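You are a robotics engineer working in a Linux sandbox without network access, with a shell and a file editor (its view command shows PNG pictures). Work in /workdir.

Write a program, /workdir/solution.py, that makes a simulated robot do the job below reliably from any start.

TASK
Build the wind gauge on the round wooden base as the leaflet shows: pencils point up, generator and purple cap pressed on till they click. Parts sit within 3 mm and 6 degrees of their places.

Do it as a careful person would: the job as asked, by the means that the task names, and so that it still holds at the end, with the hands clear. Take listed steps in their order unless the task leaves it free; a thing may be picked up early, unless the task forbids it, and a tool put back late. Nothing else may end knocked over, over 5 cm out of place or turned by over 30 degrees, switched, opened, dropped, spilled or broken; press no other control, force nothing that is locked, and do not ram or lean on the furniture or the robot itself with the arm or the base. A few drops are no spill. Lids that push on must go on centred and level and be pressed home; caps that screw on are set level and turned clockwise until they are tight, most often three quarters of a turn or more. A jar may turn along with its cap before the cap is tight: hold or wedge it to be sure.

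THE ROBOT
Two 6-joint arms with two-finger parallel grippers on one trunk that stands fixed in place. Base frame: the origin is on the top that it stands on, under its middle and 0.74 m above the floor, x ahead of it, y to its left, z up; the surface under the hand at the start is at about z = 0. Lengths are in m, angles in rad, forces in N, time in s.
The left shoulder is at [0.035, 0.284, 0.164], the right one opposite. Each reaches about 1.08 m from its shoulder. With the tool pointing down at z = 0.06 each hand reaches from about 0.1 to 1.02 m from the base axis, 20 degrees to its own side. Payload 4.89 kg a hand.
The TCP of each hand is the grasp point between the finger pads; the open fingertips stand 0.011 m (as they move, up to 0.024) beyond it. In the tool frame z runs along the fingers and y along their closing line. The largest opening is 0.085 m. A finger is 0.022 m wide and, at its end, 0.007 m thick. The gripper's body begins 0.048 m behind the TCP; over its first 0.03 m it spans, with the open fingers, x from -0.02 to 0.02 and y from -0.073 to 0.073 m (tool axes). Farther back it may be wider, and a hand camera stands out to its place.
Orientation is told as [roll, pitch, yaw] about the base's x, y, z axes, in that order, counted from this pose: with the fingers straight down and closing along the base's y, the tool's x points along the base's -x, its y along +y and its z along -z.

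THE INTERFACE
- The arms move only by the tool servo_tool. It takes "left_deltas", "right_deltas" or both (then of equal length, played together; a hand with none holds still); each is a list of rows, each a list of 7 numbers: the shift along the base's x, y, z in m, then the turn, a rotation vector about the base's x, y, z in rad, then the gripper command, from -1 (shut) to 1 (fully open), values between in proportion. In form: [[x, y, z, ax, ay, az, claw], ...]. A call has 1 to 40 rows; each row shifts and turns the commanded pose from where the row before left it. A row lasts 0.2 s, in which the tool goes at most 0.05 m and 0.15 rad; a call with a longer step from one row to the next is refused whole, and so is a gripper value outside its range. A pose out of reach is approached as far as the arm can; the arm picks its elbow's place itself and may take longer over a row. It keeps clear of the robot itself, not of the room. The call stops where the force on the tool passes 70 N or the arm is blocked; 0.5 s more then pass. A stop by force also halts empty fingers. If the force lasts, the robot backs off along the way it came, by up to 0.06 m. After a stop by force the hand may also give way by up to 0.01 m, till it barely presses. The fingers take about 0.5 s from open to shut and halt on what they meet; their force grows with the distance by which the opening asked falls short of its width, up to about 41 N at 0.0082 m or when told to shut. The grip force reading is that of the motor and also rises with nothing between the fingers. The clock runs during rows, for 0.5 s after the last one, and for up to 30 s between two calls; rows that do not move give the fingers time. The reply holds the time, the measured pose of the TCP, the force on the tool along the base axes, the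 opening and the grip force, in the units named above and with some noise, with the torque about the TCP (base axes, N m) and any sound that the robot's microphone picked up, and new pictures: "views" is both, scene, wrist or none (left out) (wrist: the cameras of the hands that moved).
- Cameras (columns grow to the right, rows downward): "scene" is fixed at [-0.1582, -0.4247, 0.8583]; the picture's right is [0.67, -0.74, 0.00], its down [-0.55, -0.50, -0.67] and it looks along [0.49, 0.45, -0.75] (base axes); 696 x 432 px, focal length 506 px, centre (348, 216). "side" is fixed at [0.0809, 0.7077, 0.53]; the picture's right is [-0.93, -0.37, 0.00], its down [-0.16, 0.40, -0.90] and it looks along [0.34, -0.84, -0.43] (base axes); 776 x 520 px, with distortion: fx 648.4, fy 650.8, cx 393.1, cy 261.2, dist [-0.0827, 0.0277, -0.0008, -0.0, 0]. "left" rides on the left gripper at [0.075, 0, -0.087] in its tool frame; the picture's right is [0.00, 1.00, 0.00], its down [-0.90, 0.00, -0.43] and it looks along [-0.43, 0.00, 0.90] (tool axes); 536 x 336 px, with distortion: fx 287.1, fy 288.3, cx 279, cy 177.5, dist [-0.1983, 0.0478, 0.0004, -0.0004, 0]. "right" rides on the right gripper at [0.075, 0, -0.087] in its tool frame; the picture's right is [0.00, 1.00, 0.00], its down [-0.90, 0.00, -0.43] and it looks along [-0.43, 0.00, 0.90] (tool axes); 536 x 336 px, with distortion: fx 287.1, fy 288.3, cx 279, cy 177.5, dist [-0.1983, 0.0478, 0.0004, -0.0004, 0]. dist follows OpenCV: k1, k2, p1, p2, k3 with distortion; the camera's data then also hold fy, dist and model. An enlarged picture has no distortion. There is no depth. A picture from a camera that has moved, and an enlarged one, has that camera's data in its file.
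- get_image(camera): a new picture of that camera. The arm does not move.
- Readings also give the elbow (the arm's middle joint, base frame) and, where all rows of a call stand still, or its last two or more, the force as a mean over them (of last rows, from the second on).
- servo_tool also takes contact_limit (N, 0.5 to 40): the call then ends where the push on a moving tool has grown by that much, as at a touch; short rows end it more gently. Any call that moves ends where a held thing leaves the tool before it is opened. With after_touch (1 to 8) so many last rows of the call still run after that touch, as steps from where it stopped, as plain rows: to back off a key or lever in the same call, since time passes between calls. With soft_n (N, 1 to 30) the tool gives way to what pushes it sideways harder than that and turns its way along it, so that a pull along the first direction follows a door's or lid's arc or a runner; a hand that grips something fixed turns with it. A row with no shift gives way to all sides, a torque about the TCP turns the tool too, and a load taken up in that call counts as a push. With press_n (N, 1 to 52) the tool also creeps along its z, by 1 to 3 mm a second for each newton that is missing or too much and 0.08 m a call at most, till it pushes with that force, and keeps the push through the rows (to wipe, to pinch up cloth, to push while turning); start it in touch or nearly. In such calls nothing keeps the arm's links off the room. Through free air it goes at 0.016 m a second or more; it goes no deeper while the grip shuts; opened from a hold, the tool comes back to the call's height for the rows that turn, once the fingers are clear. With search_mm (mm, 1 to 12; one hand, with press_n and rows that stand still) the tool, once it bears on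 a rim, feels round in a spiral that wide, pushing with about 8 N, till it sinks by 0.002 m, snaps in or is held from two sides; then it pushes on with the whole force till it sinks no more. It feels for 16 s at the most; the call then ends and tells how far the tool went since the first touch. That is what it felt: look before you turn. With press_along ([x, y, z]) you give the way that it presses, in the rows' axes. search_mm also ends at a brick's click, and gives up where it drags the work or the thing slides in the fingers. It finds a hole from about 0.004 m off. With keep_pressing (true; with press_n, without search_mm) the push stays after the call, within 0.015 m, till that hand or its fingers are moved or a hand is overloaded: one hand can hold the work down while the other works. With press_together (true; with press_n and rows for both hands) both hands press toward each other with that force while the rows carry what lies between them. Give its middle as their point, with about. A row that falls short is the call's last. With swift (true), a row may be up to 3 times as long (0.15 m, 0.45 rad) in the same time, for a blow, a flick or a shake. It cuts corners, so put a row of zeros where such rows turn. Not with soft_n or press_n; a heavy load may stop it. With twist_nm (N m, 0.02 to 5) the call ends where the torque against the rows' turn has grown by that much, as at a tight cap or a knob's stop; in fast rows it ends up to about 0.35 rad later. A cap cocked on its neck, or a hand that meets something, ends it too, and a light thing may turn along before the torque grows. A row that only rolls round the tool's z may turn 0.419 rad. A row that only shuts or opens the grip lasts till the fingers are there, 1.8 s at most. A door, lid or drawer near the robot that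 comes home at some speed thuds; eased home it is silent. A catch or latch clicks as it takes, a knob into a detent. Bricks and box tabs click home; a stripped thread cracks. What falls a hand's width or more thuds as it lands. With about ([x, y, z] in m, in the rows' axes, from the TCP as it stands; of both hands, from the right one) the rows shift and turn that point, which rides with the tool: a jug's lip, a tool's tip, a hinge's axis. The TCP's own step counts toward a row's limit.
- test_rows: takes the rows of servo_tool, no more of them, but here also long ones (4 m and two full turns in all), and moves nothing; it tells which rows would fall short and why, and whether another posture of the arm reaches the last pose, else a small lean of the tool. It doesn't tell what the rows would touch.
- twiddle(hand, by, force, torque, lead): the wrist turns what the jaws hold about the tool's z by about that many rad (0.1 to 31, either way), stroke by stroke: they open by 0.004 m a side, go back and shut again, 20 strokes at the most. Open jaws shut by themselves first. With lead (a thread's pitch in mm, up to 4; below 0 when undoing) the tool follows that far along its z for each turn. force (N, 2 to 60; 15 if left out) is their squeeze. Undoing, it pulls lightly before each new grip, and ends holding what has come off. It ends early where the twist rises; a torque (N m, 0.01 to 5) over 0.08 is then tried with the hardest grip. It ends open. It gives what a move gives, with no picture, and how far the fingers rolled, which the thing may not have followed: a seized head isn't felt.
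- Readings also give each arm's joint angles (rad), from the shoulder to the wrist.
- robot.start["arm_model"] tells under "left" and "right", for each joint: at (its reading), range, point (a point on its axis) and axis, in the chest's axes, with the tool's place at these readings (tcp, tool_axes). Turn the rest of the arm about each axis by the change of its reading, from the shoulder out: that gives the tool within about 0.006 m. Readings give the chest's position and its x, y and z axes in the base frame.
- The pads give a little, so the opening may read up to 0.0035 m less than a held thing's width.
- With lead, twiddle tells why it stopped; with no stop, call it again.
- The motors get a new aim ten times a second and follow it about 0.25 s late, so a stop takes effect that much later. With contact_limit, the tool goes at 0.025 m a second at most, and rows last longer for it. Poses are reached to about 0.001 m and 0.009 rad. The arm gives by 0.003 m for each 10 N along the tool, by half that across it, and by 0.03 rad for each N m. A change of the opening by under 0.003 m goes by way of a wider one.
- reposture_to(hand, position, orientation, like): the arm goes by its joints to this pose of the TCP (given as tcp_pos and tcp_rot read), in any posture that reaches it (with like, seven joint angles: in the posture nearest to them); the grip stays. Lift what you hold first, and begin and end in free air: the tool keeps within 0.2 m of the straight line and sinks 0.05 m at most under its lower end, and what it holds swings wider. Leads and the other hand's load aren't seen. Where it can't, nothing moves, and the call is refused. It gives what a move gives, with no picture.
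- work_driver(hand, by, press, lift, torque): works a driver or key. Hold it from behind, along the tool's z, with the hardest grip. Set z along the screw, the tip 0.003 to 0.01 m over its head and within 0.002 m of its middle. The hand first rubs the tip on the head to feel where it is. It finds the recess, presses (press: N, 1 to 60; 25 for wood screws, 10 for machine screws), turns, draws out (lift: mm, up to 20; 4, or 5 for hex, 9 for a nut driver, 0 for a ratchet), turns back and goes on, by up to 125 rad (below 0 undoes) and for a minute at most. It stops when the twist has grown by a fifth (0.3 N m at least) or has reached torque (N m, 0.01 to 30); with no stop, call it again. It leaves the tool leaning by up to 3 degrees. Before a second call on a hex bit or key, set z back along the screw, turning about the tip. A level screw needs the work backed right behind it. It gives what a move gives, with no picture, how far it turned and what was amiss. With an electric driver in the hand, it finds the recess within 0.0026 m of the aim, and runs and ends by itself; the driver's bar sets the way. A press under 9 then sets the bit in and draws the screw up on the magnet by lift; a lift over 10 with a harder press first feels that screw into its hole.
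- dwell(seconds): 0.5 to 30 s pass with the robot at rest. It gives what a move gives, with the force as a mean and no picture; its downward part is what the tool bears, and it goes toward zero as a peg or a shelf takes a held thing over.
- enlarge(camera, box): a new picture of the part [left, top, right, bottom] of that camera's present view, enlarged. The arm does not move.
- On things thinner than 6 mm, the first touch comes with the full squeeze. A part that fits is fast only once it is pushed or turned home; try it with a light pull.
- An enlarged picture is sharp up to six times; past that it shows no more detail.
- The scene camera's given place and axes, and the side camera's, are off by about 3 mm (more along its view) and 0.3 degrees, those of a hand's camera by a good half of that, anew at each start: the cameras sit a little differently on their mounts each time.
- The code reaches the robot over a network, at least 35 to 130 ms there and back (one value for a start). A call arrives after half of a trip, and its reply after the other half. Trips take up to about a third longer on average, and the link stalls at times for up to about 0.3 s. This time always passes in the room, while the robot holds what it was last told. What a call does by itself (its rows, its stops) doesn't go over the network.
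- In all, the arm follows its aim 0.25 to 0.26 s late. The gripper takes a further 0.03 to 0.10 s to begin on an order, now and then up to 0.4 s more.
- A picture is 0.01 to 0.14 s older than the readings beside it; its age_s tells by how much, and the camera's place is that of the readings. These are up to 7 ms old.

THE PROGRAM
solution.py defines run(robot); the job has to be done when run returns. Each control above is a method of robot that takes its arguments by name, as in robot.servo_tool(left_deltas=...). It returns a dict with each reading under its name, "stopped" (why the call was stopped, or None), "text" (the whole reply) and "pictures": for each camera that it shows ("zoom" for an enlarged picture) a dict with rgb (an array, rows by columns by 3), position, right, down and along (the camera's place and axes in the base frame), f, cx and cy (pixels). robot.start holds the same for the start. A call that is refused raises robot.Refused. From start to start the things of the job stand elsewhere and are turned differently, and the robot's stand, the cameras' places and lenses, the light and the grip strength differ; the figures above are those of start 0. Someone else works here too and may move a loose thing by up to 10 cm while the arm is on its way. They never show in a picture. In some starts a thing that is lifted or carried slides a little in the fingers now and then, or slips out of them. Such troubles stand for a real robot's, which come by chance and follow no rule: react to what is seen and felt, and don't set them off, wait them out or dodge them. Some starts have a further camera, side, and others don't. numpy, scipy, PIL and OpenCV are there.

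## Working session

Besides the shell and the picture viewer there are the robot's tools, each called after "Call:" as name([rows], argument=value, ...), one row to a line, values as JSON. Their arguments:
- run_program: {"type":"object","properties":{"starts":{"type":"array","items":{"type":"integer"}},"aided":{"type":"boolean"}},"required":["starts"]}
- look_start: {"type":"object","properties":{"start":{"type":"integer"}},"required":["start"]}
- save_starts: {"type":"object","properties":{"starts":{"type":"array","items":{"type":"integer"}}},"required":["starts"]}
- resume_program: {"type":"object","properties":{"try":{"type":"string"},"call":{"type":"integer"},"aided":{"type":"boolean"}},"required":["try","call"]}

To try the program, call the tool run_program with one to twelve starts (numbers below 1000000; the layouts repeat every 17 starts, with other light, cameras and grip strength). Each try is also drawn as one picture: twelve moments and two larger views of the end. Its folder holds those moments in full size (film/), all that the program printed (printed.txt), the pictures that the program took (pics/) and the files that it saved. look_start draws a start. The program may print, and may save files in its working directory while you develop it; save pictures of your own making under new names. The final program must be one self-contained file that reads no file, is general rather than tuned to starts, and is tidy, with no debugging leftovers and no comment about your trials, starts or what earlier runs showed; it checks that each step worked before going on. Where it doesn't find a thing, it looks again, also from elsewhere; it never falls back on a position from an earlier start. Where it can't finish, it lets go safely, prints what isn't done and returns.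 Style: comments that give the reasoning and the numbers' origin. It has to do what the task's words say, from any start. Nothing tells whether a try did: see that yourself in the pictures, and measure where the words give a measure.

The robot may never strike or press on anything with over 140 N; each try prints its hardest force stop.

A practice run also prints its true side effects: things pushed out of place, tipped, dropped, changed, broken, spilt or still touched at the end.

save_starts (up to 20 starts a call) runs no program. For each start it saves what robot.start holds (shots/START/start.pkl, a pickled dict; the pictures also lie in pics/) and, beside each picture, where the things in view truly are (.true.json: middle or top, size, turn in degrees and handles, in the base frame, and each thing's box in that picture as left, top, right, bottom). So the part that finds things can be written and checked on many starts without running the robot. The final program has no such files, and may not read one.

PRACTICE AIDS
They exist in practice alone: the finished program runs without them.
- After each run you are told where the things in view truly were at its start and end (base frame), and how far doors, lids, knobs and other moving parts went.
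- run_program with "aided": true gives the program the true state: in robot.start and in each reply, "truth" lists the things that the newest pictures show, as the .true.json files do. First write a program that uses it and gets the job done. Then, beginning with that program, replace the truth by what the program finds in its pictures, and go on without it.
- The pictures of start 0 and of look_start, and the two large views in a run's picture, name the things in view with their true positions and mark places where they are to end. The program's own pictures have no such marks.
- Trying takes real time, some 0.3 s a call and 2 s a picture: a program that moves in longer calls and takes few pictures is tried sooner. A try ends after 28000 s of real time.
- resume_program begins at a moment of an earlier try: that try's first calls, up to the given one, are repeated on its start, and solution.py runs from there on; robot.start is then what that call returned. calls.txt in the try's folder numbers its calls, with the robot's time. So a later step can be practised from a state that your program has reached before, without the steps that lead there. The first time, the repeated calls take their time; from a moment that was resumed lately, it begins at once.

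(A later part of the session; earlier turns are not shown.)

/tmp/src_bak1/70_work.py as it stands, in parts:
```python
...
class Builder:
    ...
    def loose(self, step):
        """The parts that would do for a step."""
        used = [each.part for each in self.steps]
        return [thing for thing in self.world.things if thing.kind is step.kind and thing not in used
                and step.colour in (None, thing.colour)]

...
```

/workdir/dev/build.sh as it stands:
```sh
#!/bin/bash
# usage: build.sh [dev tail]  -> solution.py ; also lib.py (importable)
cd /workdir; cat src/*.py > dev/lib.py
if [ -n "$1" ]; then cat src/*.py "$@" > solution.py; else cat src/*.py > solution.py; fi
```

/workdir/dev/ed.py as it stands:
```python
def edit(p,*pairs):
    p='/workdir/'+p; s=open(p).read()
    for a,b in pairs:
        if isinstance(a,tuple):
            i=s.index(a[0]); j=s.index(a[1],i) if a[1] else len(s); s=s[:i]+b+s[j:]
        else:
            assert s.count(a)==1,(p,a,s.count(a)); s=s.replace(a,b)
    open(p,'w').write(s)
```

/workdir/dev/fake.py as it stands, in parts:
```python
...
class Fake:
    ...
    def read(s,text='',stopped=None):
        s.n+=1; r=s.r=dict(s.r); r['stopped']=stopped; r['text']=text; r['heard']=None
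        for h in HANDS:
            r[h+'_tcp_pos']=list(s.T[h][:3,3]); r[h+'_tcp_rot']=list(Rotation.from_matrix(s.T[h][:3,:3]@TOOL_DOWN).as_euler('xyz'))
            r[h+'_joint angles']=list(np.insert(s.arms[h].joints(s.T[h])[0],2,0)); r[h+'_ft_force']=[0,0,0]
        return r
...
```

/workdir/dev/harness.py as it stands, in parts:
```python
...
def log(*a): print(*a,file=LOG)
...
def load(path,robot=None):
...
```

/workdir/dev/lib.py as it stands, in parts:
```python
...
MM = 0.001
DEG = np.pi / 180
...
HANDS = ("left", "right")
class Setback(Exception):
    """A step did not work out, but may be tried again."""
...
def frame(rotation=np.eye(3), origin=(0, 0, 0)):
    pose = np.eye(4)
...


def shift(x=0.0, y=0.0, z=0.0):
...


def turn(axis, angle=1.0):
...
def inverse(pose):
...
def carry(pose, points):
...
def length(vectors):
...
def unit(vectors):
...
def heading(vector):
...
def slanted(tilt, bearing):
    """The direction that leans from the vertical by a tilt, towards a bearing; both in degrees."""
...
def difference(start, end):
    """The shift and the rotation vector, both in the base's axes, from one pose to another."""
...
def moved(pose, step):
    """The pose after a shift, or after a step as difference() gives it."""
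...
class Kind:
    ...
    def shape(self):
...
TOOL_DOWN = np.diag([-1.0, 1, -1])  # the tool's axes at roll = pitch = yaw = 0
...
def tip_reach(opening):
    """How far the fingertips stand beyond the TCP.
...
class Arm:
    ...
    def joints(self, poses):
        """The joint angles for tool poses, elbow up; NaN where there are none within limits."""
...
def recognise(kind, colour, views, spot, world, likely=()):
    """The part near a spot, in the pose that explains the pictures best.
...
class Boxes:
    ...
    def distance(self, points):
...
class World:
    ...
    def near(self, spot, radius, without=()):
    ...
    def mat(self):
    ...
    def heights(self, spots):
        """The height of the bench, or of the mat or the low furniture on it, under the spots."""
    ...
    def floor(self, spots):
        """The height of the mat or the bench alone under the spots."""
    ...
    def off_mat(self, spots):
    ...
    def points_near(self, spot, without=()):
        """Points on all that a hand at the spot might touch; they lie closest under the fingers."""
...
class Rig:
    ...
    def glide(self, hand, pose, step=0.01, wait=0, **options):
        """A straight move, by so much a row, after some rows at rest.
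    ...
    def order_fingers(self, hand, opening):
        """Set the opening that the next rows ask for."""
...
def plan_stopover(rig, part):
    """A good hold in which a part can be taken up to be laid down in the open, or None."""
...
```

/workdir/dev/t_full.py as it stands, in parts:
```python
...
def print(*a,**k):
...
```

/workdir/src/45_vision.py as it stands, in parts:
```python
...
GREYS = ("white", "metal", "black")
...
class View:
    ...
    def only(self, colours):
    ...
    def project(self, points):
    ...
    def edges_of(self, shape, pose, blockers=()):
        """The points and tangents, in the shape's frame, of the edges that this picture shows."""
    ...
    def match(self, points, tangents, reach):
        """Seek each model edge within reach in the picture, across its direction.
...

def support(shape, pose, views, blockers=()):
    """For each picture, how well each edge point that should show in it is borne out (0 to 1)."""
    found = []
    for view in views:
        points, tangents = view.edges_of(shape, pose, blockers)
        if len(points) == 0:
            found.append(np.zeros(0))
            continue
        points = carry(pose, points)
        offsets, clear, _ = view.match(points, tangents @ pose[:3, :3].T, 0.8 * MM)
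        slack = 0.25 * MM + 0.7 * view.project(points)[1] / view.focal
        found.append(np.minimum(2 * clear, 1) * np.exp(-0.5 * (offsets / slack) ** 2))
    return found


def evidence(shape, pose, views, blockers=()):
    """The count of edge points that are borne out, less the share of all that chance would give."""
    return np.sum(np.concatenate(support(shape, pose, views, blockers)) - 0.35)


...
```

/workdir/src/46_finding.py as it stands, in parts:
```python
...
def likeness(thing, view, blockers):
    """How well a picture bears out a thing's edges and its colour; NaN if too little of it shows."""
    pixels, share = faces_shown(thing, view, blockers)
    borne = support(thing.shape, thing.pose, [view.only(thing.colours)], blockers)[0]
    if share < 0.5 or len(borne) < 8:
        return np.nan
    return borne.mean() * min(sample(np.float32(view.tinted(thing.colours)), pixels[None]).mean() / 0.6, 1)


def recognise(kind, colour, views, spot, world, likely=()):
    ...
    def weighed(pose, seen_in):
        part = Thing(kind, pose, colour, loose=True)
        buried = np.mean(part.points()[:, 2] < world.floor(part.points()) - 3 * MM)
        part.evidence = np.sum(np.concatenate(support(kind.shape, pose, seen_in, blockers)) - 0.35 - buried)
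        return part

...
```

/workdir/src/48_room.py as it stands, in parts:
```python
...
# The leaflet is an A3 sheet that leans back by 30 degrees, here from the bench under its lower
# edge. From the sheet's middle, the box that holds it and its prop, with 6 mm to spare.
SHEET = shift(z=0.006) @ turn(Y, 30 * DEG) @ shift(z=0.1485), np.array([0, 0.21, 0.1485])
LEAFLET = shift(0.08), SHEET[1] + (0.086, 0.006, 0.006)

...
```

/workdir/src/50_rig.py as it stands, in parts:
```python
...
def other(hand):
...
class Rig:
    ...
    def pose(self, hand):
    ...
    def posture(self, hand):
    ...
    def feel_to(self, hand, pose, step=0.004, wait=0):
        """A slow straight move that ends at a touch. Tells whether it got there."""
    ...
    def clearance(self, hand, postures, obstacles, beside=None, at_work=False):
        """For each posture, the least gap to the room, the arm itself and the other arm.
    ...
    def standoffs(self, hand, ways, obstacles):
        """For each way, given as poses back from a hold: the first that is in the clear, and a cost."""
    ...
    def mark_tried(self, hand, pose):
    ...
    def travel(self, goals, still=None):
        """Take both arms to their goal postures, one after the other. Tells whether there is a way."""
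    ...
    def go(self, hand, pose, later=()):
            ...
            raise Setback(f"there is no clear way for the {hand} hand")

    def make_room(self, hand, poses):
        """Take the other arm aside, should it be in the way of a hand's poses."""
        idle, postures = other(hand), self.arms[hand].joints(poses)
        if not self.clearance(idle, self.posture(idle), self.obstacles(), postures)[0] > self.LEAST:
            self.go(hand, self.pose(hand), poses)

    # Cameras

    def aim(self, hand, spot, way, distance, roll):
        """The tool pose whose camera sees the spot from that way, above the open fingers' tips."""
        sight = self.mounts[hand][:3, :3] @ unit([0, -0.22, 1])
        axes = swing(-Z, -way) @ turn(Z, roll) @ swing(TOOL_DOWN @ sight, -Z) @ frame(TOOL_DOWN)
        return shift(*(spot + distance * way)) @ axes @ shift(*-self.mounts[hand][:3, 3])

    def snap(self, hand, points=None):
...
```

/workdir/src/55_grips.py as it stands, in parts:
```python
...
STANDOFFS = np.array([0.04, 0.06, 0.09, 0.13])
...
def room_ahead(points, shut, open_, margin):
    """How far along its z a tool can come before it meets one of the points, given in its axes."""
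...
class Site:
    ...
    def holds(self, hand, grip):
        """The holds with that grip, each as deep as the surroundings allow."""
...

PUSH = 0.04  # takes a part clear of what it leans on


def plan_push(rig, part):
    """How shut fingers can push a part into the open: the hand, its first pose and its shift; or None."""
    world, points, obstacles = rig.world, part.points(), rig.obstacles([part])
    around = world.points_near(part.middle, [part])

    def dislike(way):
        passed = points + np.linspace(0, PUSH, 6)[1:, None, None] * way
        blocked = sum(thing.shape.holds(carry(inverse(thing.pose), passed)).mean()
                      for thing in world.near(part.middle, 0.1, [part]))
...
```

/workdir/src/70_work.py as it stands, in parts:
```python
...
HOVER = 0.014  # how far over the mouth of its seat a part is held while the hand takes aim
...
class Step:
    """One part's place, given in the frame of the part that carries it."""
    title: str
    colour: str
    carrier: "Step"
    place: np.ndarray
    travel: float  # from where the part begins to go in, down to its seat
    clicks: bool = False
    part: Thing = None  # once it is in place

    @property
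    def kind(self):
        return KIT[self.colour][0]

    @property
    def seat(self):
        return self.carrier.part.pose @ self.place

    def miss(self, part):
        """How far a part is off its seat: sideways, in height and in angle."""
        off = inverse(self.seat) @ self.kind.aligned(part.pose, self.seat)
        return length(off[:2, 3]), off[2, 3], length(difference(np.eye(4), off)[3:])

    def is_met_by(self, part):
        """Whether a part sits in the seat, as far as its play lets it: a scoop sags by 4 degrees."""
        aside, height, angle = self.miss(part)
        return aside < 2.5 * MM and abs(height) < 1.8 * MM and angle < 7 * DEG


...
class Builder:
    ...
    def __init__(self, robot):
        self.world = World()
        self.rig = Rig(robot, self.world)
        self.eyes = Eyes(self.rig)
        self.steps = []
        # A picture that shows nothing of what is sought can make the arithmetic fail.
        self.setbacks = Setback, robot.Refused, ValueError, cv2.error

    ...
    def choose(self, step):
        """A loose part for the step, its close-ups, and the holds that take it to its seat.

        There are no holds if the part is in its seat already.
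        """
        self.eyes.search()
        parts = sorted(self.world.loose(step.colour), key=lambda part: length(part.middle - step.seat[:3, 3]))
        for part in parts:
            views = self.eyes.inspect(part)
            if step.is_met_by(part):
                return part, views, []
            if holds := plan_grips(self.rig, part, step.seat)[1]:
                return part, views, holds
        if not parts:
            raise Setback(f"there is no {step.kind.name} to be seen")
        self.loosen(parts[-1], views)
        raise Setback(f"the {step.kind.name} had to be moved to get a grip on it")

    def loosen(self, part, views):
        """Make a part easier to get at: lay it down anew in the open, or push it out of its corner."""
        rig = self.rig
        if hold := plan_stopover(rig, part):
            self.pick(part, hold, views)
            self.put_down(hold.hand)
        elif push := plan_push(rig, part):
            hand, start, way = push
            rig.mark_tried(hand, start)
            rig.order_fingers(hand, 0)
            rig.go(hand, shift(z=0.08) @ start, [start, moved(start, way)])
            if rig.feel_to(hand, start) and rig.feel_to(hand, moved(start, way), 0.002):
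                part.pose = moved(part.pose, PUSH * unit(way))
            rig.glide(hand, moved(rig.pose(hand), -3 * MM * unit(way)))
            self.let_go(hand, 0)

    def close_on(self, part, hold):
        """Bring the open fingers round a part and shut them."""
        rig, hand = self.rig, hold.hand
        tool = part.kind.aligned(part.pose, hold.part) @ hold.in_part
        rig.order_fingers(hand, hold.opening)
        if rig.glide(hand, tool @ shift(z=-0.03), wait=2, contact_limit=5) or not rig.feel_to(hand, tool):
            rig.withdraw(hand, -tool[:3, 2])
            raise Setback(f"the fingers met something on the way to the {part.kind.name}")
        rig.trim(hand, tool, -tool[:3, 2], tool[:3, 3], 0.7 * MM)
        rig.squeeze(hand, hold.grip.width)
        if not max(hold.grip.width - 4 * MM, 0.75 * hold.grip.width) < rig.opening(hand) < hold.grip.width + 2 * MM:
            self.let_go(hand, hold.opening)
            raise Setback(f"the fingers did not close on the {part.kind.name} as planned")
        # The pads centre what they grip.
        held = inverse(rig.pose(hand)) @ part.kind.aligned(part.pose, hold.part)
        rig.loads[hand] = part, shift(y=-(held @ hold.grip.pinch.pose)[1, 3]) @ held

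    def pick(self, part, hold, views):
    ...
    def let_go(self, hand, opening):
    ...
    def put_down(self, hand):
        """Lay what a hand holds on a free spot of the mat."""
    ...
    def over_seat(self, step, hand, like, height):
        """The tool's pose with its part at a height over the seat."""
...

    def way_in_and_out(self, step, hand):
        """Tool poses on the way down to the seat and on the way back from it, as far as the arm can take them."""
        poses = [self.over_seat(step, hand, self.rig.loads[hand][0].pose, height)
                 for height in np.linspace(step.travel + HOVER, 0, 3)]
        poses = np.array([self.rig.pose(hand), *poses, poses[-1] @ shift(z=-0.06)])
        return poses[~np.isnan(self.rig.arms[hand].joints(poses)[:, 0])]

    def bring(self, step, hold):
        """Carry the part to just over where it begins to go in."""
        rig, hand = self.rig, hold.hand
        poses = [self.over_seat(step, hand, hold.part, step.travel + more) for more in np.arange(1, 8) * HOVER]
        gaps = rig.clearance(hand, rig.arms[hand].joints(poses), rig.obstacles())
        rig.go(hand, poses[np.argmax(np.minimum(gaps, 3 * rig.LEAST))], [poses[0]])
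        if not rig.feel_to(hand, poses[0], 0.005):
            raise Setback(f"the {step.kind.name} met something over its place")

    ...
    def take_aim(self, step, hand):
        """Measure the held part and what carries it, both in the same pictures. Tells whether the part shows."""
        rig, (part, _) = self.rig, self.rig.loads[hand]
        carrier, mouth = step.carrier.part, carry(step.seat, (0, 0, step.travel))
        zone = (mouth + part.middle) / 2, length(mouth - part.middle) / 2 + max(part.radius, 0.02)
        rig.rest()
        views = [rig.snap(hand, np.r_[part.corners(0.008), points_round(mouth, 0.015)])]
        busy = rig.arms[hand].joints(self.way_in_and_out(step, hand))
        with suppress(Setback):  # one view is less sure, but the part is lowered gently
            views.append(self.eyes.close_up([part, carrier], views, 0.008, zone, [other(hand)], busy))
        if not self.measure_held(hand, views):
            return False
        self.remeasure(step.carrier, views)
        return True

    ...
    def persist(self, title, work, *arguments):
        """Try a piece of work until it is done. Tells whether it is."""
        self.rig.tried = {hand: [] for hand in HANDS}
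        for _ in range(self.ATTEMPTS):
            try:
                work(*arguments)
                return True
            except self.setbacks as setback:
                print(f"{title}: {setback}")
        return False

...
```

```bash
cd /workdir && grep -h "left the tool" runs/*/log.txt | grep -v TEXT | grep -o "op[0-9.]* " | sort | uniq -c; cat > /tmp/e2.py <<'EOF'
from ed import edit
edit('src/70_work.py',
(('    def way_in_and_out(self','    def bring('),'''    def way_in_and_out(self, step, hand):
        """The arm's postures on the way down to the seat, and on the way back from it."""
        poses = [self.over_seat(step, hand, self.rig.loads[hand][0].pose, height)
                 for height in np.linspace(step.travel + HOVER, 0, 3)]
        postures = self.rig.arms[hand].joints(poses + [poses[-1] @ shift(z=-0.06)])
        return np.r_[[self.rig.posture(hand)], postures[~np.isnan(postures[:, 0])]]

'''),
("        busy = rig.arms[hand].joints(self.way_in_and_out(step, hand))\n","        busy = self.way_in_and_out(step, hand)\n"),
('''        elif push := plan_push(rig, part):
            hand, start, way = push
''','''        elif push := plan_push(rig, part, PUSH * (1 + step.pushes % 6)):  # further, if short pushes don't help
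            hand, start, stroke, way = push
            step.pushes += 1
'''),
('''            rig.go(hand, shift(z=0.08) @ start, [start, moved(start, way)])
            if rig.feel_to(hand, start) and rig.feel_to(hand, moved(start, way), 0.002):
                part.pose = moved(part.pose, PUSH * unit(way))
''','''            rig.go(hand, shift(z=0.08) @ start, [start, moved(start, stroke)])
            if rig.feel_to(hand, start):
                rig.feel_to(hand, moved(start, stroke), 0.002)
                part.pose = moved(part.pose, way * max(1 - length(difference(rig.pose(hand), moved(start, stroke))[:3]) / length(way), 0))
'''),
("def loosen(self, part, views):","def loosen(self, step, part, views):"),
("self.loosen(parts[-1], views)","self.loosen(step, parts[-1], views)"),
("    part: Thing = None  # once it is in place\n","    part: Thing = None  # once it is in place\n    pushes: int = 0     # that its part has been given\n"))
edit('src/50_rig.py',
(('    def make_room(','    # Cameras'),'''    def make_room(self, hand, postures):
        """Take the other arm aside, should it be in the way of an arm's postures."""
        idle = other(hand)
        if not self.clearance(idle, self.posture(idle), self.obstacles(), postures)[0] > self.LEAST:
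            aside = self.aside(idle, postures)
            if aside is None or not self.travel({idle: aside, hand: self.posture(hand)}, hand):
                raise Setback(f"the {idle} arm cannot make room")

'''))
s=open('src/55_grips.py').read()
s=s[:s.index('def plan_push(')]+'''def plan_push(rig, part, farthest):
    """How shut fingers can push a part into the open, or None.

    Gives the hand, its first pose, its stroke, and the part's shift.
    """
    world, points, obstacles = rig.world, part.points()[::3], rig.obstacles([part])
    around = world.points_near(part.middle, [part])

    def dislike(way):
        passed = points + np.linspace(0, 1, round(length(way) / 0.008) + 1)[1:, None, None] * way
        blocked = passed[..., 2] < world.floor(passed) - MM
        for thing in world.near(part.middle + way / 2, length(way) / 2 + part.radius, [part]):
            blocked |= thing.shape.holds(carry(inverse(thing.pose), passed))
        # The mat's edge is in the way too: of fingers on the bench, and of a part that would tip over it.
        room = np.minimum(obstacles.distance(passed[-1]), np.abs(world.off_mat(passed[-1])))
        strayed = max(world.off_mat(passed[-1]).mean() - 0.06, 0)
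        return 6 * blocked.mean(1).sum() - 200 * np.minimum(room, 0.03).mean() + 200 * strayed + 4 * length(way)

    ways = [min((slanted(90, bearing) * distance for distance in np.arange(PUSH, farthest + MM, PUSH)), key=dislike)
            for bearing in range(0, 360, 15)]
    options = []
    for way in sorted(ways, key=dislike)[:12]:
        ahead, least = unit(way), dislike(way)
        along, across = (points - part.middle) @ ahead, (points - part.middle) @ np.cross(Z, ahead)
        for aside, roll in itertools.product(np.arange(-4, 5) * 3 * MM, np.arange(4) * 90 * DEG):
            # Shut, the fingers span 22 by 28 mm, and 14 mm at their very tips.
            behind = along[np.abs(across - aside) < 0.017].min(initial=0) - 0.017
            start = (shift(*part.middle) @ turn(Z, heading(way)) @ shift(behind, aside)
                     @ frame(TOOL_DOWN) @ turn(Z, roll))
            start = start @ shift(z=min(room_ahead(carry(inverse(start), around - gone * ahead), 0, 0, 2 * MM)
                                        for gone in np.arange(0, length(way) + 0.04, 0.015)))
            bites = np.where(np.abs(across - aside) < 6 * MM, points[:, 2] - start[2, 3] + tip_reach(0), 0)
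            for hand in HANDS if bites.max() > 3 * MM else ():
                stroke = way + ahead * (along[bites > 2 * MM].min() - behind - 0.009)
                ends = np.array([[end @ shift(z=-back) for back in (0, *STANDOFFS)] for end in (start, moved(start, stroke))])
                cost = least + 4 * MM / bites.max() + abs(aside) / 0.01 + rig.standoffs(hand, ends, obstacles)[1].mean()
                options += [(cost, hand, start, stroke, way)] if np.isfinite(cost) else []
    return min(options, key=lambda option: option[0])[1:] if options else None


'''
open('src/55_grips.py','w').write(s)
EOF
dev/py /tmp/e2.py; dev/build.sh; cat > dev/e_push2.py <<'EOF'
from ld import *
import glob
b,st=load('/workdir/runs/028_start35/ck_699.pkl',None); rig=b.rig; rig.tried={h:[] for h in HANDS}
part=b.world.loose('white')[0]
for tag in sys.argv[1:]:
    kind,colour,views,spot,world,likely=load(glob.glob(f'/workdir/runs/028_start35/{tag}*.pkl')[0])
    part.pose=recognise(kind,colour,views,spot,world,likely).pose
    print(tag,part.middle*1000,'handle->bowl',part.pose[:3,0],'leaflet',(shift(*b.world.foot)@b.world.leaflet[0])[:3,3]*1000)
    for k in range(1,7):
        t=time.time(); p=plan_push(rig,part,PUSH*k)
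        print('  ',k,p and (p[0],p[1][:3,3]*1000,p[2]*1000,p[3]*1000),round(time.time()-t,1))
EOF
dev/py dev/e_push2.py rec707_218 rec738_225 rec856_272
```

```text
      9 op0.0 
rec707_218 [497.04 353.18  13.11] handle->bowl [-0.37  0.93  0.06] leaflet [662.89 197.55  94.6 ]
   1 ('left', array([497.04, 403.29,  37.42]), array([ -0.  , -51.43,   0.  ]), array([ -0., -40.,   0.])) 1.6
   2 ('left', array([477.96, 316.77,  38.78]), array([ 28.62, 106.8 ,   0.  ]), array([20.71, 77.27,  0.  ])) 1.8
   3 ('left', array([477.96, 316.77,  38.78]), array([ 38.97, 145.44,   0.  ]), array([ 31.06, 115.91,   0.  ])) 2.0
   4 ('left', array([477.96, 316.77,  38.78]), array([ 49.32, 184.07,   0.  ]), array([ 41.41, 154.55,   0.  ])) 2.0
   5 ('left', array([477.96, 316.77,  38.78]), array([ 49.32, 184.07,   0.  ]), array([ 41.41, 154.55,   0.  ])) 2.6
   6 ('left', array([477.96, 316.77,  38.78]), array([ 49.32, 184.07,   0.  ]), array([ 41.41, 154.55,   0.  ])) 2.6
rec738_225 [511.01 294.01   9.47] handle->bowl [-0.17  0.99 -0.03] leaflet [662.89 197.55  94.6 ]
   1 ('left', array([502.01, 345.84,  37.72]), array([ -0.  , -56.23,   0.  ]), array([ -0., -40.,   0.])) 1.5
   2 ('left', array([502.01, 345.84,  37.72]), array([ -0.  , -56.23,   0.  ]), array([ -0., -40.,   0.])) 1.8
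   3 ('left', array([502.01, 241.16,  37.72]), array([  0.  , 173.05,   0.  ]), array([  0., 120.,   0.])) 2.0
   4 ('left', array([502.01, 241.16,  37.72]), array([  0.  , 213.05,   0.  ]), array([  0., 160.,   0.])) 2.1
   5 ('left', array([502.01, 241.16,  37.72]), array([  0.  , 253.05,   0.  ]), array([  0., 200.,   0.])) 2.6
   6 ('left', array([502.01, 241.16,  37.72]), array([  0.  , 293.05,   0.  ]), array([  0., 240.,   0.])) 2.8
rec856_272 [510.35 263.85   8.64] handle->bowl [-0.16  0.99 -0.04] leaflet [662.89 197.55  94.6 ]
   1 ('left', array([501.35, 315.53,  35.67]), array([ -0.  , -54.01,   0.  ]), array([ -0., -40.,   0.])) 1.5
   2 ('left', array([501.35, 315.53,  35.67]), array([ -0.  , -54.01,   0.  ]), array([ -0., -40.,   0.])) 1.8
   3 ('left', array([501.35, 315.53,  35.67]), array([ -0.  , -54.01,   0.  ]), array([ -0., -40.,   0.])) 1.9
   4 ('left', array([501.35, 315.53,  35.67]), array([ -0.  , -54.01,   0.  ]), array([ -0., -40.,   0.])) 2.2
   5 ('left', array([501.35, 315.53,  35.67]), array([ -0.  , -54.01,   0.  ]), array([ -0., -40.,   0.])) 2.8
   6 ('left', array([501.35, 315.53,  35.67]), array([ -0.  , -54.01,   0.  ]), array([ -0., -40.,   0.])) 2.9
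```

```bash
cd /workdir && cat > /tmp/e3.py <<'EOF'
from ed import edit
edit('src/55_grips.py',
("PUSH = 0.04  # takes a part clear of what it leans on","# The shortest push takes a part clear of what it leans on, the longest out from before the leaflet.\nPUSHES = 0.04, 0.06, 0.16, 0.24"),
("def plan_push(rig, part, farthest):\n    \"\"\"How shut fingers can push a part into the open, or None.","def plan_push(rig, part, distance):\n    \"\"\"How shut fingers can push a part so far into the open, or None."),
("round(length(way) / 0.008)","round(distance / 0.008)"),
("length(way) / 2 + part.radius","distance / 2 + part.radius"),
("        return 6 * blocked.mean(1).sum() - 200 * np.minimum(room, 0.03).mean() + 200 * strayed + 4 * length(way)\n",
 "        return 6 * blocked.mean(1).sum() - 200 * np.minimum(room, 0.03).mean() + 200 * strayed\n"),
(("    ways = [min((slanted","        along, across"),'''    options = []
    for way in sorted((distance * slanted(90, bearing) for bearing in range(0, 360, 15)), key=dislike)[:12]:
        ahead, least = unit(way), dislike(way)
'''),
("np.arange(0, length(way) + 0.04, 0.015)","np.arange(0, distance + 0.04, 0.015)"),
("if np.isfinite(cost) else []\n    return min(options, key=lambda option: option[0])[1:]","if cost < 12 else []\n    return min(options, key=lambda option: option[0])[1:]"))
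edit('src/70_work.py',
(("        elif push := plan_push(","            rig.mark_tried(hand, start)"),'''        elif push := plan_push(rig, part, next(step.pushes)):
            hand, start, stroke, way = push
'''),
("    pushes: int = 0     # that its part has been given\n","    pushes: Iterator = field(default_factory=lambda: itertools.cycle(PUSHES))\n"))
EOF
dev/py /tmp/e3.py; sed -n 1,40p src/10_head.py
```

```text
"""Build the wind gauge of the leaflet with two arms and their hand cameras.

Every part is modelled as a solid. The program finds the parts by matching the solids' edges
to enlarged pictures, plans each grip and path against a model of the room, measures how a
part sits in the fingers, lowers it into place under force control and then checks by eye
that it is where the leaflet wants it. A step that fails is tried again from a new look.

Lengths are in metres, except in the outlines of solids, which are in millimetres.
A pose is a 4 x 4 matrix.
"""
import itertools
from contextlib import suppress
from copy import copy
from dataclasses import dataclass, replace
from functools import cached_property, lru_cache

import cv2
import numpy as np
from scipy.sparse.csgraph import dijkstra
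from scipy.spatial import ConvexHull
from scipy.spatial.transform import Rotation

MM = 0.001
DEG = np.pi / 180
X, Y, Z = np.eye(3)
HANDS = ("left", "right")


class Setback(Exception):
    """A step did not work out, but may be tried again."""


# --------------------------------------------------------------------------------------------
# Poses

def frame(rotation=np.eye(3), origin=(0, 0, 0)):
    pose = np.eye(4)
    pose[:3, :3], pose[:3, 3] = rotation, origin
    return pose
```

```bash
cd /workdir && cat > /tmp/e4.py <<'EOF'
from ed import edit
edit('src/70_work.py',
("    pushes: Iterator = field(default_factory=lambda: itertools.cycle(PUSHES))\n",""),
("self.loosen(step, parts[-1], views)","self.loosen(parts[-1], views)"),
(("    def loosen(self, step, part, views):","    def close_on("),'''    def loosen(self, part, views):
        """Make a part easier to get at: lay it down anew in the open, or push it out of its corner."""
        rig, distance = self.rig, PUSHES[self.loosened % len(PUSHES)]
        self.loosened += 1
        if hold := plan_stopover(rig, part):
            self.pick(part, hold, views)
            self.put_down(hold.hand)
        elif push := plan_push(rig, part, distance):
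            hand, start, end = push
            rig.mark_tried(hand, start)
            rig.order_fingers(hand, 0)
            rig.go(hand, shift(z=0.08) @ start, [start, end])
            ahead = unit(difference(start, end)[:3])
            if rig.feel_to(hand, start):
                rig.feel_to(hand, end, 0.002)
                part.pose = moved(part.pose, ahead * max(distance - difference(rig.pose(hand), end)[:3] @ ahead, 0))
            rig.glide(hand, moved(rig.pose(hand), -3 * MM * ahead))
            self.let_go(hand, 0)

'''),
("        self.steps = []\n","        self.steps = []\n        self.loosened = 0  # how often, for the present step\n"),
("        self.rig.tried = {hand: [] for hand in HANDS}\n","        self.rig.tried, self.loosened = {hand: [] for hand in HANDS}, 0\n"))
edit('src/55_grips.py',
(('    """How shut fingers can push a part so far','    world, points'),'''    """How shut fingers can push a part so far into the open: the hand, its first and last pose; or None."""
'''),
(("            for hand in HANDS if bites.max()","    return min(options, key=lambda option: option[0])[1:]"),'''            for hand in HANDS if bites.max() > 3 * MM else ():
                end = moved(start, way + ahead * (along[bites > 2 * MM].min() - behind - 0.009))
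                ways = np.array([[each @ shift(z=-back) for back in (0, *STANDOFFS)] for each in (start, end)])
                cost = least + 4 * MM / bites.max() + abs(aside) / 0.01 + rig.standoffs(hand, ways, obstacles)[1].mean()
                options += [(cost, hand, start, end)] if cost < 12 else []
'''))
EOF
dev/py /tmp/e4.py; dev/build.sh; sed -i 's/for k in range(1,7):/for k in PUSHES:/; s/PUSH\*k/k/; s/p\[2\]\*1000,p\[3\]\*1000/p[2][:3,3]*1000/' dev/e_push2.py; dev/py dev/e_push2.py rec707_218 rec738_225 rec856_272; grep -n "PUSH" dev/*.py | grep -v lib.py | head
```

```text
rec707_218 [497.04 353.18  13.11] handle->bowl [-0.37  0.93  0.06] leaflet [662.89 197.55  94.6 ]
   0.04 ('left', array([497.04, 403.29,  37.42]), array([497.04, 351.86,  37.42])) 1.8
   0.06 ('left', array([497.04, 300.71,  37.42]), array([497.04, 405.68,  37.42])) 2.1
   0.16 ('left', array([477.96, 316.77,  38.78]), array([527.28, 500.84,  38.78])) 3.7
   0.24 ('left', array([497.04, 300.71,  37.42]), array([497.04, 585.68,  37.42])) 5.0
rec738_225 [511.01 294.01   9.47] handle->bowl [-0.17  0.99 -0.03] leaflet [662.89 197.55  94.6 ]
   0.04 ('left', array([502.01, 345.84,  37.72]), array([502.01, 289.61,  37.72])) 1.7
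   0.06 ('left', array([502.01, 345.84,  37.72]), array([502.01, 269.61,  37.72])) 1.9
   0.16 ('left', array([502.01, 241.16,  37.72]), array([502.01, 454.21,  37.72])) 3.7
   0.24 ('left', array([502.01, 241.16,  37.72]), array([502.01, 534.21,  37.72])) 5.1
rec856_272 [510.35 263.85   8.64] handle->bowl [-0.16  0.99 -0.04] leaflet [662.89 197.55  94.6 ]
   0.04 ('left', array([501.35, 315.53,  35.67]), array([501.35, 261.52,  35.67])) 1.8
   0.06 None 2.0
   0.16 None 4.1
   0.24 None 5.4
dev/e_push2.py:9:    for k in PUSHES:
```

```bash
cd /workdir && cat > /tmp/e_p3.py <<'EOF'
from ld import *
import glob,inspect
b,st=load('/workdir/runs/028_start35/ck_699.pkl',None); rig=b.rig; rig.tried={h:[] for h in HANDS}
part=b.world.loose('white')[0]
kind,colour,views,spot,world,likely=load(glob.glob(f'/workdir/runs/028_start35/rec856_272*.pkl')[0])
part.pose=recognise(kind,colour,views,spot,world,likely).pose
print(part.pose, b.world.foot, b.world.leaflet)
src=open('/workdir/src/55_grips.py').read(); src=src[src.index('def plan_push'):]
src=src.replace("            for hand in HANDS if bites","            if abs(ahead[1])>0.99 and roll==0 or abs(ahead[1])>0.99 and roll>3 and roll<3.2: print(ahead,round(least,1),aside*1000,round(roll,1),start[:3,3]*1000,round(bites.max()*1000,1))\n            for hand in HANDS if bites")
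exec(src); print(plan_push(rig,part,0.16))
for y in (0.15,0.2,0.25,0.3,0.4): print(y,b.world.heights(np.array([(x,y,0) for x in np.arange(0.48,0.55,0.005)]))*1000)
EOF
cp /tmp/e_p3.py dev/e_p3.py; dev/py dev/e_p3.py
```

```text
[[-0.16  0.01 -0.99  0.52]
 [ 0.99 -0.04 -0.16  0.23]
 [-0.04 -1.   -0.01  0.01]
 [ 0.    0.    0.    1.  ]] [0.34 0.21 0.  ] (array([[ 0.87, -0.02,  0.5 ,  0.33],
       [ 0.02,  1.  ,  0.01, -0.01],
       [-0.5 ,  0.  ,  0.87,  0.09],
       [ 0.  ,  0.  ,  0.  ,  1.  ]]), array([0.09, 0.22, 0.15]))
[0. 1. 0.] -2.7 -12.0 0.0 [522.35 210.92 104.12] 0.0
[0. 1. 0.] -2.7 -12.0 3.1 [522.35 210.92 104.12] 0.0
[0. 1. 0.] -2.7 -9.000000000000002 0.0 [519.35 210.92  93.73] 0.0
[0. 1. 0.] -2.7 -9.000000000000002 3.1 [519.35 210.92  93.73] 0.0
[0. 1. 0.] -2.7 -6.0 0.0 [516.35 210.92  93.73] 0.0
[0. 1. 0.] -2.7 -6.0 3.1 [516.35 210.92  93.73] 0.0
[0. 1. 0.] -2.7 -3.0 0.0 [513.35 210.92  83.34] 0.0
[0. 1. 0.] -2.7 -3.0 3.1 [513.35 210.92  83.34] 0.0
[0. 1. 0.] -2.7 0.0 0.0 [510.35 210.92  83.34] 0.0
[0. 1. 0.] -2.7 0.0 3.1 [510.35 210.92  83.34] 0.0
[0. 1. 0.] -2.7 3.0 0.0 [507.35 210.92  72.95] 0.0
[0. 1. 0.] -2.7 3.0 3.1 [507.35 210.92  72.95] 0.0
[0. 1. 0.] -2.7 6.0 0.0 [504.35 210.92  72.95] 0.0
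[0. 1. 0.] -2.7 6.0 3.1 [504.35 210.92  72.95] 0.0
[0. 1. 0.] -2.7 9.000000000000002 0.0 [501.35 210.92  62.56] 0.0
[0. 1. 0.] -2.7 9.000000000000002 3.1 [501.35 210.92  62.56] 0.0
[0. 1. 0.] -2.7 12.0 0.0 [498.35 210.92  51.99] 0.0
[0. 1. 0.] -2.7 12.0 3.1 [498.35 210.92  62.56] 0.0
[-0. -1.  0.] -0.9 -12.0 0.0 [498.35 315.53  60.2 ] 0.0
[-0. -1.  0.] -0.9 -12.0 3.1 [498.35 315.53  50.41] 0.0
[-0. -1.  0.] -0.9 -9.000000000000002 0.0 [501.35 315.53  60.2 ] 0.0
[-0. -1.  0.] -0.9 -9.000000000000002 3.1 [501.35 315.53  60.2 ] 0.0
[-0. -1.  0.] -0.9 -6.0 0.0 [504.35 315.53  70.59] 0.0
[-0. -1.  0.] -0.9 -6.0 3.1 [504.35 315.53  70.59] 0.0
[-0. -1.  0.] -0.9 -3.0 0.0 [507.35 315.53  70.59] 0.0
[-0. -1.  0.] -0.9 -3.0 3.1 [507.35 315.53  70.59] 0.0
[-0. -1.  0.] -0.9 0.0 0.0 [510.35 315.53  80.99] 0.0
[-0. -1.  0.] -0.9 0.0 3.1 [510.35 315.53  80.99] 0.0
[-0. -1.  0.] -0.9 3.0 0.0 [513.35 315.53  80.99] 0.0
[-0. -1.  0.] -0.9 3.0 3.1 [513.35 315.53  80.99] 0.0
[-0. -1.  0.] -0.9 6.0 0.0 [516.35 315.53  91.38] 0.0
[-0. -1.  0.] -0.9 6.0 3.1 [516.35 315.53  91.38] 0.0
[-0. -1.  0.] -0.9 9.000000000000002 0.0 [519.35 315.53  91.38] 0.0
[-0. -1.  0.] -0.9 9.000000000000002 3.1 [519.35 315.53  91.38] 0.0
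[-0. -1.  0.] -0.9 12.0 0.0 [522.35 315.53 101.77] 0.0
[-0. -1.  0.] -0.9 12.0 3.1 [522.35 315.53 101.77] 0.0
None
0.15 [12.   12.    0.    0.    0.    0.    0.    9.05 17.71 26.37 35.03 43.69 52.35 61.01 69.67]
0.2 [12.   12.    0.    0.    0.    0.    0.   10.56 19.22 27.88 36.54 45.2  53.86 62.52 71.18]
0.25 [12.   12.    0.    0.    0.    0.    0.   12.08 20.74 29.39 38.05 46.71 55.37 64.03 72.69]
0.3 [12.   12.    0.    0.    0.    0.    4.93 13.59 22.25 30.91 39.56 48.22 56.88 65.54 74.2 ]
0.4 [12.   12.    0.    0.    0.    0.    7.95 16.61 25.27 33.93 42.59 51.25 59.91 68.56 77.22]
```

```bash
cd /workdir && sed -i 's/if abs(ahead\[1\])>0.99 and roll==0 or abs(ahead\[1\])>0.99 and roll>3 and roll<3.2:/if ahead[1]>0.99 and round(roll\/1.57)%2 and aside>0:/' dev/e_p3.py && dev/py dev/e_p3.py | sed -n 8,20p; sed -i 's/LEAFLET = shift(0.08), SHEET\[1\] + (0.086, 0.006, 0.006)/LEAFLET = shift(0.08), SHEET[1] + (0.083, 0.004, 0.004)/; s/holds it and its prop, with 6 mm to spare/holds it and its prop, with 3 to 4 mm to spare/' src/48_room.py; dev/build.sh; grep -n "def find_leaflet" -A12 src/60_eyes.py | tail -3
```

```text
[0. 1. 0.] -2.7 3.0 1.6 [507.35 210.92  62.64] 0.0
[0. 1. 0.] -2.7 3.0 4.7 [507.35 210.92 103.3 ] 0.0
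[0. 1. 0.] -2.7 6.0 1.6 [504.35 210.92  63.41] 0.0
[0. 1. 0.] -2.7 6.0 4.7 [504.35 210.92  92.91] 0.0
[0. 1. 0.] -2.7 9.000000000000002 1.6 [501.35 210.92  63.72] 0.0
[0. 1. 0.] -2.7 9.000000000000002 4.7 [501.35 210.92  92.91] 0.0
[0. 1. 0.] -2.7 12.0 1.6 [498.35 210.92  63.79] 0.0
[0. 1. 0.] -2.7 12.0 4.7 [498.35 210.92  82.52] 0.0
None
0.15 [12.   12.    0.    0.    0.    0.    0.    9.05 17.71 26.37 35.03 43.69 52.35 61.01 69.67]
0.2 [12.   12.    0.    0.    0.    0.    0.   10.56 19.22 27.88 36.54 45.2  53.86 62.52 71.18]
0.25 [12.   12.    0.    0.    0.    0.    0.   12.08 20.74 29.39 38.05 46.71 55.37 64.03 72.69]
0.3 [12.   12.    0.    0.    0.    0.    4.93 13.59 22.25 30.91 39.56 48.22 56.88 65.54 74.2 ]
134-                self.world.leaflet = pose @ LEAFLET[0], LEAFLET[1]
135-
136-    # The loose parts
```

```bash
cd /workdir && cat > /tmp/e5.py <<'EOF'
from ed import edit
edit('src/55_grips.py',
("np.arange(-4, 5) * 3 * MM, np.arange(4) * 90 * DEG)","np.arange(-3, 4) * 4 * MM, np.arange(8) * 45 * DEG)"),
(("        strayed = max(","\n    options = []"),'''        # Hands have little room beside the tower, and no part should stray far from the mat.
        astray = (10 * max(0.3 - length(part.middle + way - world.foot), 0)
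                  + 200 * max(world.off_mat(part.middle + way) - 0.06, 0))
        return 6 * blocked.mean(1).sum() - 200 * np.minimum(room, 0.03).mean() + astray
'''))
edit('src/45_vision.py',
(("def support(shape, pose, views, blockers=()):","def evidence("),'''def support(shape, pose, views, blockers=(), wary=False):
    """For each picture, how well each edge point that should show in it is borne out (0 to 1).

    A straight line of the room bears out many a wrong pose. To be wary of that, no edge counts
    for more than twice as much as those do that run across the best-supported direction.
    """
    found = []
    for view in views:
        points, tangents = view.edges_of(shape, pose, blockers)
        if len(points) == 0:
            found.append(np.zeros(0))
            continue
        points = carry(pose, points)
        offsets, clear, ways = view.match(points, tangents @ pose[:3, :3].T, 0.8 * MM)
        slack = 0.25 * MM + 0.7 * view.project(points)[1] / view.focal
        borne = np.minimum(2 * clear, 1) * np.exp(-0.5 * (offsets / slack) ** 2)
        doubled = np.exp(2j * np.arctan2(*(ways @ view.camera[:3, :2]).T))  # opposite ways become alike
        across = np.abs(np.angle(doubled * np.conj(doubled @ borne))) > 2 * 20 * DEG
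        found.append(np.minimum(borne, 2 * borne[across].mean()) if wary and across.sum() > 10 else borne)
    return found


'''))
edit('src/46_finding.py',
("[view.only(thing.colours)], blockers)[0]","[view.only(thing.colours)], blockers, thing.colour in GREYS)[0]"),
("        part.evidence = np.sum(np.concatenate(support(kind.shape, pose, seen_in, blockers)) - 0.35 - buried)\n",
 "        part.evidence = np.sum(np.concatenate(support(kind.shape, pose, seen_in, blockers, colour in GREYS)) - 0.35 - buried)\n"))
EOF
dev/py /tmp/e5.py; dev/build.sh; dev/py dev/e_push2.py rec707_218 rec738_225 rec856_272
cat > dev/e_wary.py <<'EOF'
from ld import *
import re
rows=[]
for f in sorted(glob.glob('/workdir/runs/028_start*/log.txt')):
    if '47' in f: continue
    for l in open(f):
        m=re.match(r'\s+(rec\d+_\d+_(white|metal|black)) at\[(.*?)\] tilt\d+ ev(-?\d+) like\[(.*?)\] err([\d.]+)',l)
        if m: rows.append((f[:-7]+m[1]+'.pkl',m[2],np.array(m[3].split(),float),int(m[4]),np.array(m[5].split(),float),float(m[6])))
sel=[r for r in rows if (r[5]>15 and r[3]>35 and r[4][0]>0.5 and r[1]!='black') or (r[5]<6 and r[3]<100)]
print(len(rows),len(sel),file=sys.stderr)
for r in sel[int(sys.argv[1])::2]:
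    kind,colour,views,spot,world,likely=load(r[0]); th=recognise(kind,colour,views,spot,world,likely); bl=world.near(spot,0.1)
    print('T' if r[5]<6 else 'F',r[0][-32:],f'err{r[5]:.0f} old ev{r[3]} like{r[4]} | new ev{th.evidence:.0f} like',np.array([likeness(th,v,bl) for v in views]),f'moved {length(th.middle*1000-r[2]):.0f}',flush=True)
EOF
(dev/py dev/e_wary.py 0 > /tmp/w0.txt &  dev/py dev/e_wary.py 1 > /tmp/w1.txt; wait); sort /tmp/w0.txt /tmp/w1.txt | grep ^F | cut -c1-150 | awk 'NR<=45'
```

```text
rec707_218 [497.04 353.18  13.11] handle->bowl [-0.37  0.93  0.06] leaflet [662.89 197.55  94.6 ]
   0.04 ('left', array([497.04, 300.71,  37.42]), array([497.04, 385.68,  37.42])) 2.6
   0.06 ('left', array([497.04, 300.71,  37.42]), array([497.04, 405.68,  37.42])) 2.9
   0.16 ('left', array([478.52, 314.97,  41.29]), array([528.73, 502.36,  41.29])) 5.0
   0.24 ('left', array([497.04, 300.71,  37.42]), array([497.04, 585.68,  37.42])) 6.5
rec738_225 [511.01 294.01   9.47] handle->bowl [-0.17  0.99 -0.03] leaflet [662.89 197.55  94.6 ]
   0.04 ('left', array([499.01, 241.16,  37.42]), array([499.01, 334.21,  37.42])) 2.2
   0.06 ('left', array([499.01, 241.16,  37.42]), array([499.01, 354.21,  37.42])) 2.7
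   0.16 ('left', array([499.01, 241.16,  37.42]), array([499.01, 454.21,  37.42])) 4.9
   0.24 ('left', array([499.01, 241.16,  37.42]), array([499.01, 534.21,  37.42])) 6.5
rec856_272 [510.35 263.85   8.64] handle->bowl [-0.16  0.99 -0.04] leaflet [662.89 197.55  94.6 ]
   0.04 ('left', array([502.35, 315.53,  38.54]), array([502.35, 257.31,  38.54])) 2.2
   0.06 None 2.8
   0.16 None 5.2
   0.24 None 6.9
F /028_start35/rec046_19_metal.pkl err74 old ev41 like[0.7] | new ev41 like [0.7] moved 0
F /028_start35/rec069_43_white.pkl err143 old ev70 like[0.54] | new ev-70 like [0.09] moved 37
F /028_start35/rec070_46_white.pkl err326 old ev66 like[0.56] | new ev-131 like [0.] moved 8
F /028_start35/rec071_49_white.pkl err255 old ev65 like[0.53] | new ev-81 like [0.] moved 24
F /028_start38/rec062_28_metal.pkl err510 old ev43 like[0.55] | new ev28 like [0.48] moved 0
F /028_start38/rec064_33_white.pkl err157 old ev43 like[0.53] | new ev-82 like [0.] moved 0
F /028_start38/rec272_94_white.pkl err147 old ev36 like[0.53] | new ev1 like [0.35] moved 0
F /028_start39/rec043_13_metal.pkl err16 old ev75 like[0.61] | new ev75 like [0.61] moved 0
F /028_start39/rec044_15_white.pkl err43 old ev38 like[0.59] | new ev19 like [0.48] moved 0
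F /028_start39/rec053_23_white.pkl err78 old ev37 like[0.53] | new ev-72 like [0.] moved 0
F /028_start40/rec047_13_white.pkl err366 old ev74 like[0.54] | new ev-77 like [0.] moved 4
F /028_start40/rec048_16_white.pkl err336 old ev59 like[0.52] | new ev-89 like [0.06] moved 11
F /028_start40/rec092_51_white.pkl err89 old ev46 like[0.61 0.36] | new ev-67 like [0.17 0.07] moved 18
F /028_start43/rec069_34_white.pkl err337 old ev47 like[0.55 0.32] | new ev-95 like [0.04 0.07] moved 5
F /028_start43/rec070_37_white.pkl err178 old ev54 like[0.57 0.39] | new ev-33 like [0.3  0.02] moved 9
F /028_start43/rec113_56_white.pkl err48 old ev40 like[0.56] | new ev-80 like [0.01] moved 10
F /028_start44/rec097_76_white.pkl err277 old ev39 like[0.56 0.2  0.24] | new ev-80 like [0.19 0.05 0.  ] moved 18
F /028_start45/rec040_10_white.pkl err78 old ev71 like[0.57] | new ev-58 like [0.1] moved 34
F /028_start45/rec063_38_metal.pkl err241 old ev41 like[0.77 0.17] | new ev35 like [0.77 0.03] moved 0
F /028_start46/rec055_20_metal.pkl err247 old ev36 like[0.72 0.36] | new ev25 like [0.72 0.21] moved 0
F /028_start46/rec057_25_white.pkl err84 old ev66 like[0.52] | new ev-56 like [0.11] moved 36
F /028_start49/rec047_13_white.pkl err59 old ev48 like[0.51] | new ev-53 like [0.] moved 36
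F /028_start50/rec058_23_white.pkl err400 old ev58 like[0.54] | new ev-68 like [0.13] moved 18
F /028_start50/rec059_26_white.pkl err284 old ev40 like[0.52 0.24] | new ev-103 like [0.03 0.02] moved 4
F 028_start35/rec620_186_white.pkl err143 old ev57 like[0.58] | new ev-50 like [0.02] moved 20
F 028_start35/rec640_201_white.pkl err47 old ev54 like[0.58] | new ev-44 like [0.17] moved 0
F 028_start35/rec719_220_white.pkl err32 old ev40 like[0.53] | new ev-45 like [0.22] moved 11
F 028_start35/rec748_226_white.pkl err22 old ev62 like[0.59] | new ev62 like [0.59] moved 0
F 028_start35/rec750_227_white.pkl err34 old ev66 like[0.55] | new ev-78 like [0.09] moved 22
F 028_start36/rec491_140_metal.pkl err310 old ev44 like[0.55] | new ev44 like [0.55] moved 0
F 028_start38/rec456_132_metal.pkl err197 old ev37 like[0.52] | new ev37 like [0.52] moved 0
F 028_start38/rec457_135_metal.pkl err238 old ev36 like[0.53] | new ev17 like [0.43] moved 0
F 028_start38/rec590_170_metal.pkl err68 old ev42 like[0.54] | new ev38 like [0.52] moved 0
F 028_start38/rec651_188_white.pkl err28 old ev48 like[0.52 0.3 ] | new ev-113 like [0.1  0.02] moved 26
F 028_start43/rec487_137_metal.pkl err171 old ev40 like[0.53] | new ev39 like [0.53] moved 0
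F 028_start44/rec697_201_white.pkl err33 old ev49 like[0.52] | new ev-11 like [0.28] moved 19
F 028_start44/rec716_208_white.pkl err134 old ev55 like[0.56] | new ev-36 like [0.17] moved 29
F 028_start44/rec723_212_white.pkl err117 old ev62 like[0.61] | new ev-47 like [0.15] moved 0
F 028_start44/rec731_219_white.pkl err130 old ev50 like[0.55] | new ev-70 like [0.09] moved 30
F 028_start44/rec740_229_white.pkl err170 old ev41 like[0.53] | new ev-48 like [0.17] moved 18
F 028_start44/rec746_235_white.pkl err123 old ev70 like[0.54] | new ev-90 like [0.04] moved 9
F 028_start44/rec750_239_metal.pkl err176 old ev42 like[0.68] | new ev42 like [0.68] moved 0
F 028_start44/rec751_242_metal.pkl err169 old ev37 like[0.67] | new ev37 like [0.67] moved 0
F 028_start49/rec471_130_metal.pkl err288 old ev38 like[0.55] | new ev27 like [0.47] moved 20
F 028_start50/rec626_156_white.pkl err90 old ev82 like[0.6] | new ev-93 like [0.02] moved 29948 74
948 74
```

```bash
cd /workdir && sort /tmp/w0.txt /tmp/w1.txt | grep ^T | cut -c1-150; ls runs/028_start35/rec046_19*
```

```text
T /028_start35/rec043_10_metal.pkl err4 old ev67 like[0.64] | new ev67 like [0.64] moved 0
T /028_start36/rec067_29_metal.pkl err2 old ev90 like[0.73 0.41] | new ev83 like [0.73 0.34] moved 0
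T /028_start39/rec059_29_metal.pkl err1 old ev98 like[0.71 0.57] | new ev98 like [0.71 0.57] moved 0
T /028_start39/rec067_39_white.pkl err3 old ev92 like[0.79 0.46] | new ev86 like [0.79 0.38] moved 0
T /028_start40/rec085_43_white.pkl err0 old ev83 like[0.79 0.44] | new ev77 like [0.79 0.34] moved 0
T /028_start43/rec052_16_metal.pkl err1 old ev65 like[0.66] | new ev65 like [0.66] moved 0
T /028_start44/rec055_18_metal.pkl err1 old ev83 like[0.68 0.53] | new ev83 like [0.68 0.53] moved 0
T /028_start44/rec070_44_black.pkl err1 old ev85 like[0.75 0.85] | new ev85 like [0.75 0.85] moved 0
T /028_start46/rec065_35_black.pkl err2 old ev87 like[0.9] | new ev87 like [0.9] moved 0
T /028_start49/rec059_23_black.pkl err5 old ev84 like[0.85] | new ev84 like [0.85] moved 0
T /028_start49/rec069_34_metal.pkl err1 old ev65 like[0.6 0.7] | new ev59 like [0.56 0.68] moved 0
T /028_start50/rec040_11_black.pkl err5 old ev92 like[0.87] | new ev92 like [0.87] moved 0
T 028_start35/rec638_200_white.pkl err2 old ev84 like[0.55] | new ev78 like [0.74] moved 4
T 028_start35/rec773_238_white.pkl err1 old ev85 like[0.67] | new ev85 like [0.67] moved 0
T 028_start35/rec833_265_white.pkl err6 old ev76 like[0.57] | new ev76 like [0.57] moved 0
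T 028_start39/rec683_164_white.pkl err1 old ev47 like[0.49] | new ev42 like [0.48] moved 0
T 028_start39/rec692_171_white.pkl err0 old ev42 like[0.52] | new ev34 like [0.48] moved 0
T 028_start50/rec677_170_black.pkl err1 old ev97 like[0.83] | new ev97 like [0.83] moved 0
T s/028_start43/rec040_7_black.pkl err1 old ev96 like[0.9] | new ev96 like [0.9] moved 0
T s/028_start44/rec042_7_white.pkl err2 old ev87 like[0.67] | new ev87 like [0.67] moved 0
T s/028_start50/rec038_4_metal.pkl err3 old ev61 like[0.72] | new ev61 like [0.72] moved 0
runs/028_start35/rec046_19_metal.jpg
runs/028_start35/rec046_19_metal.pkl
```

```bash
cd /workdir && a=$(grep -n "===== scoop 4" runs/028_start39/log.txt | cut -d: -f1); sed -n "$a,\$p" runs/028_start39/log.txt | grep -v TEXT | grep -E "rec.*white|plan|SETB|> pick|> put|left w|right w|=====" | cut -c1-150 | head -24; python dev/pics.py 500 028_39/rec683_164 028_39/rec692_171 028_35/rec046_19 028_44/rec750_239 028_45/rec063_38:0 028_35/rec748_226
```

```text
===== scoop 4 call 647 pics 186 real 2183 in calls 1628
   rec650_160_white at[355.91 -41.86  24.04] tilt32 ev154 like[0.8] err2.2 t1.7
   rec656_161_white at[354.22 -41.89  21.37] tilt33 ev219 like[0.57 0.77] err1.0 t19.4
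 plan inf 8.5s
  SETBACK the scoop had to be moved to get a grip on it
   rec666_162_white at[350.46 -46.12  22.52] tilt24 ev151 like[0.81] err0.7 t1.8
   rec671_163_white at[349.86 -46.15  21.68] tilt24 ev216 like[0.7  0.79] err0.4 t8.0
 plan inf 1.6s
  SETBACK the scoop had to be moved to get a grip on it
   rec683_164_white at[304.21 -47.83  21.93] tilt27 ev47 like[0.49] err0.9 t1.9
  SETBACK the scoop is not where it was seen
   rec688_165_white at[303.99 -46.3   22.61] tilt25 ev104 like[0.92] err0.9 t1.6
   rec689_168_white at[284.28 -34.04  48.53] tilt93 ev21 like[0.46] err35.5 t3.2
   rec692_171_white at[304.4  -47.34  22.  ] tilt27 ev42 like[0.52] err0.5 t6.5
   rec696_172_white at[304.02 -46.33  22.14] tilt24 ev209 like[0.86 0.49] err0.7 t9.5
   rec698_173_white at[407.85  10.27  49.65] tilt100 ev13 like[0.5  0.08] err34.0 t2.5
 plan 1.7 1.7s
     right w4 lean24 az15 tip[23.76  0.    3.34] gap4 so0.04 c0.6+0.6
     right w4 lean14 az-1 tip[23.76  0.    3.34] gap4 so0.04 c0.4+0.6
 > pick
===== disc call 732 pics 210 real 2594 in calls 1911
   rec738_183_white at[211.1   83.3   39.92] tilt35 ev25 like[0.47] err161.0 t1.6
 plan 1.9 2.7s
     right w34 lean0 az-34 tip[-0.    0.    6.47] gap4 so0.04 c0.2+1.5
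```

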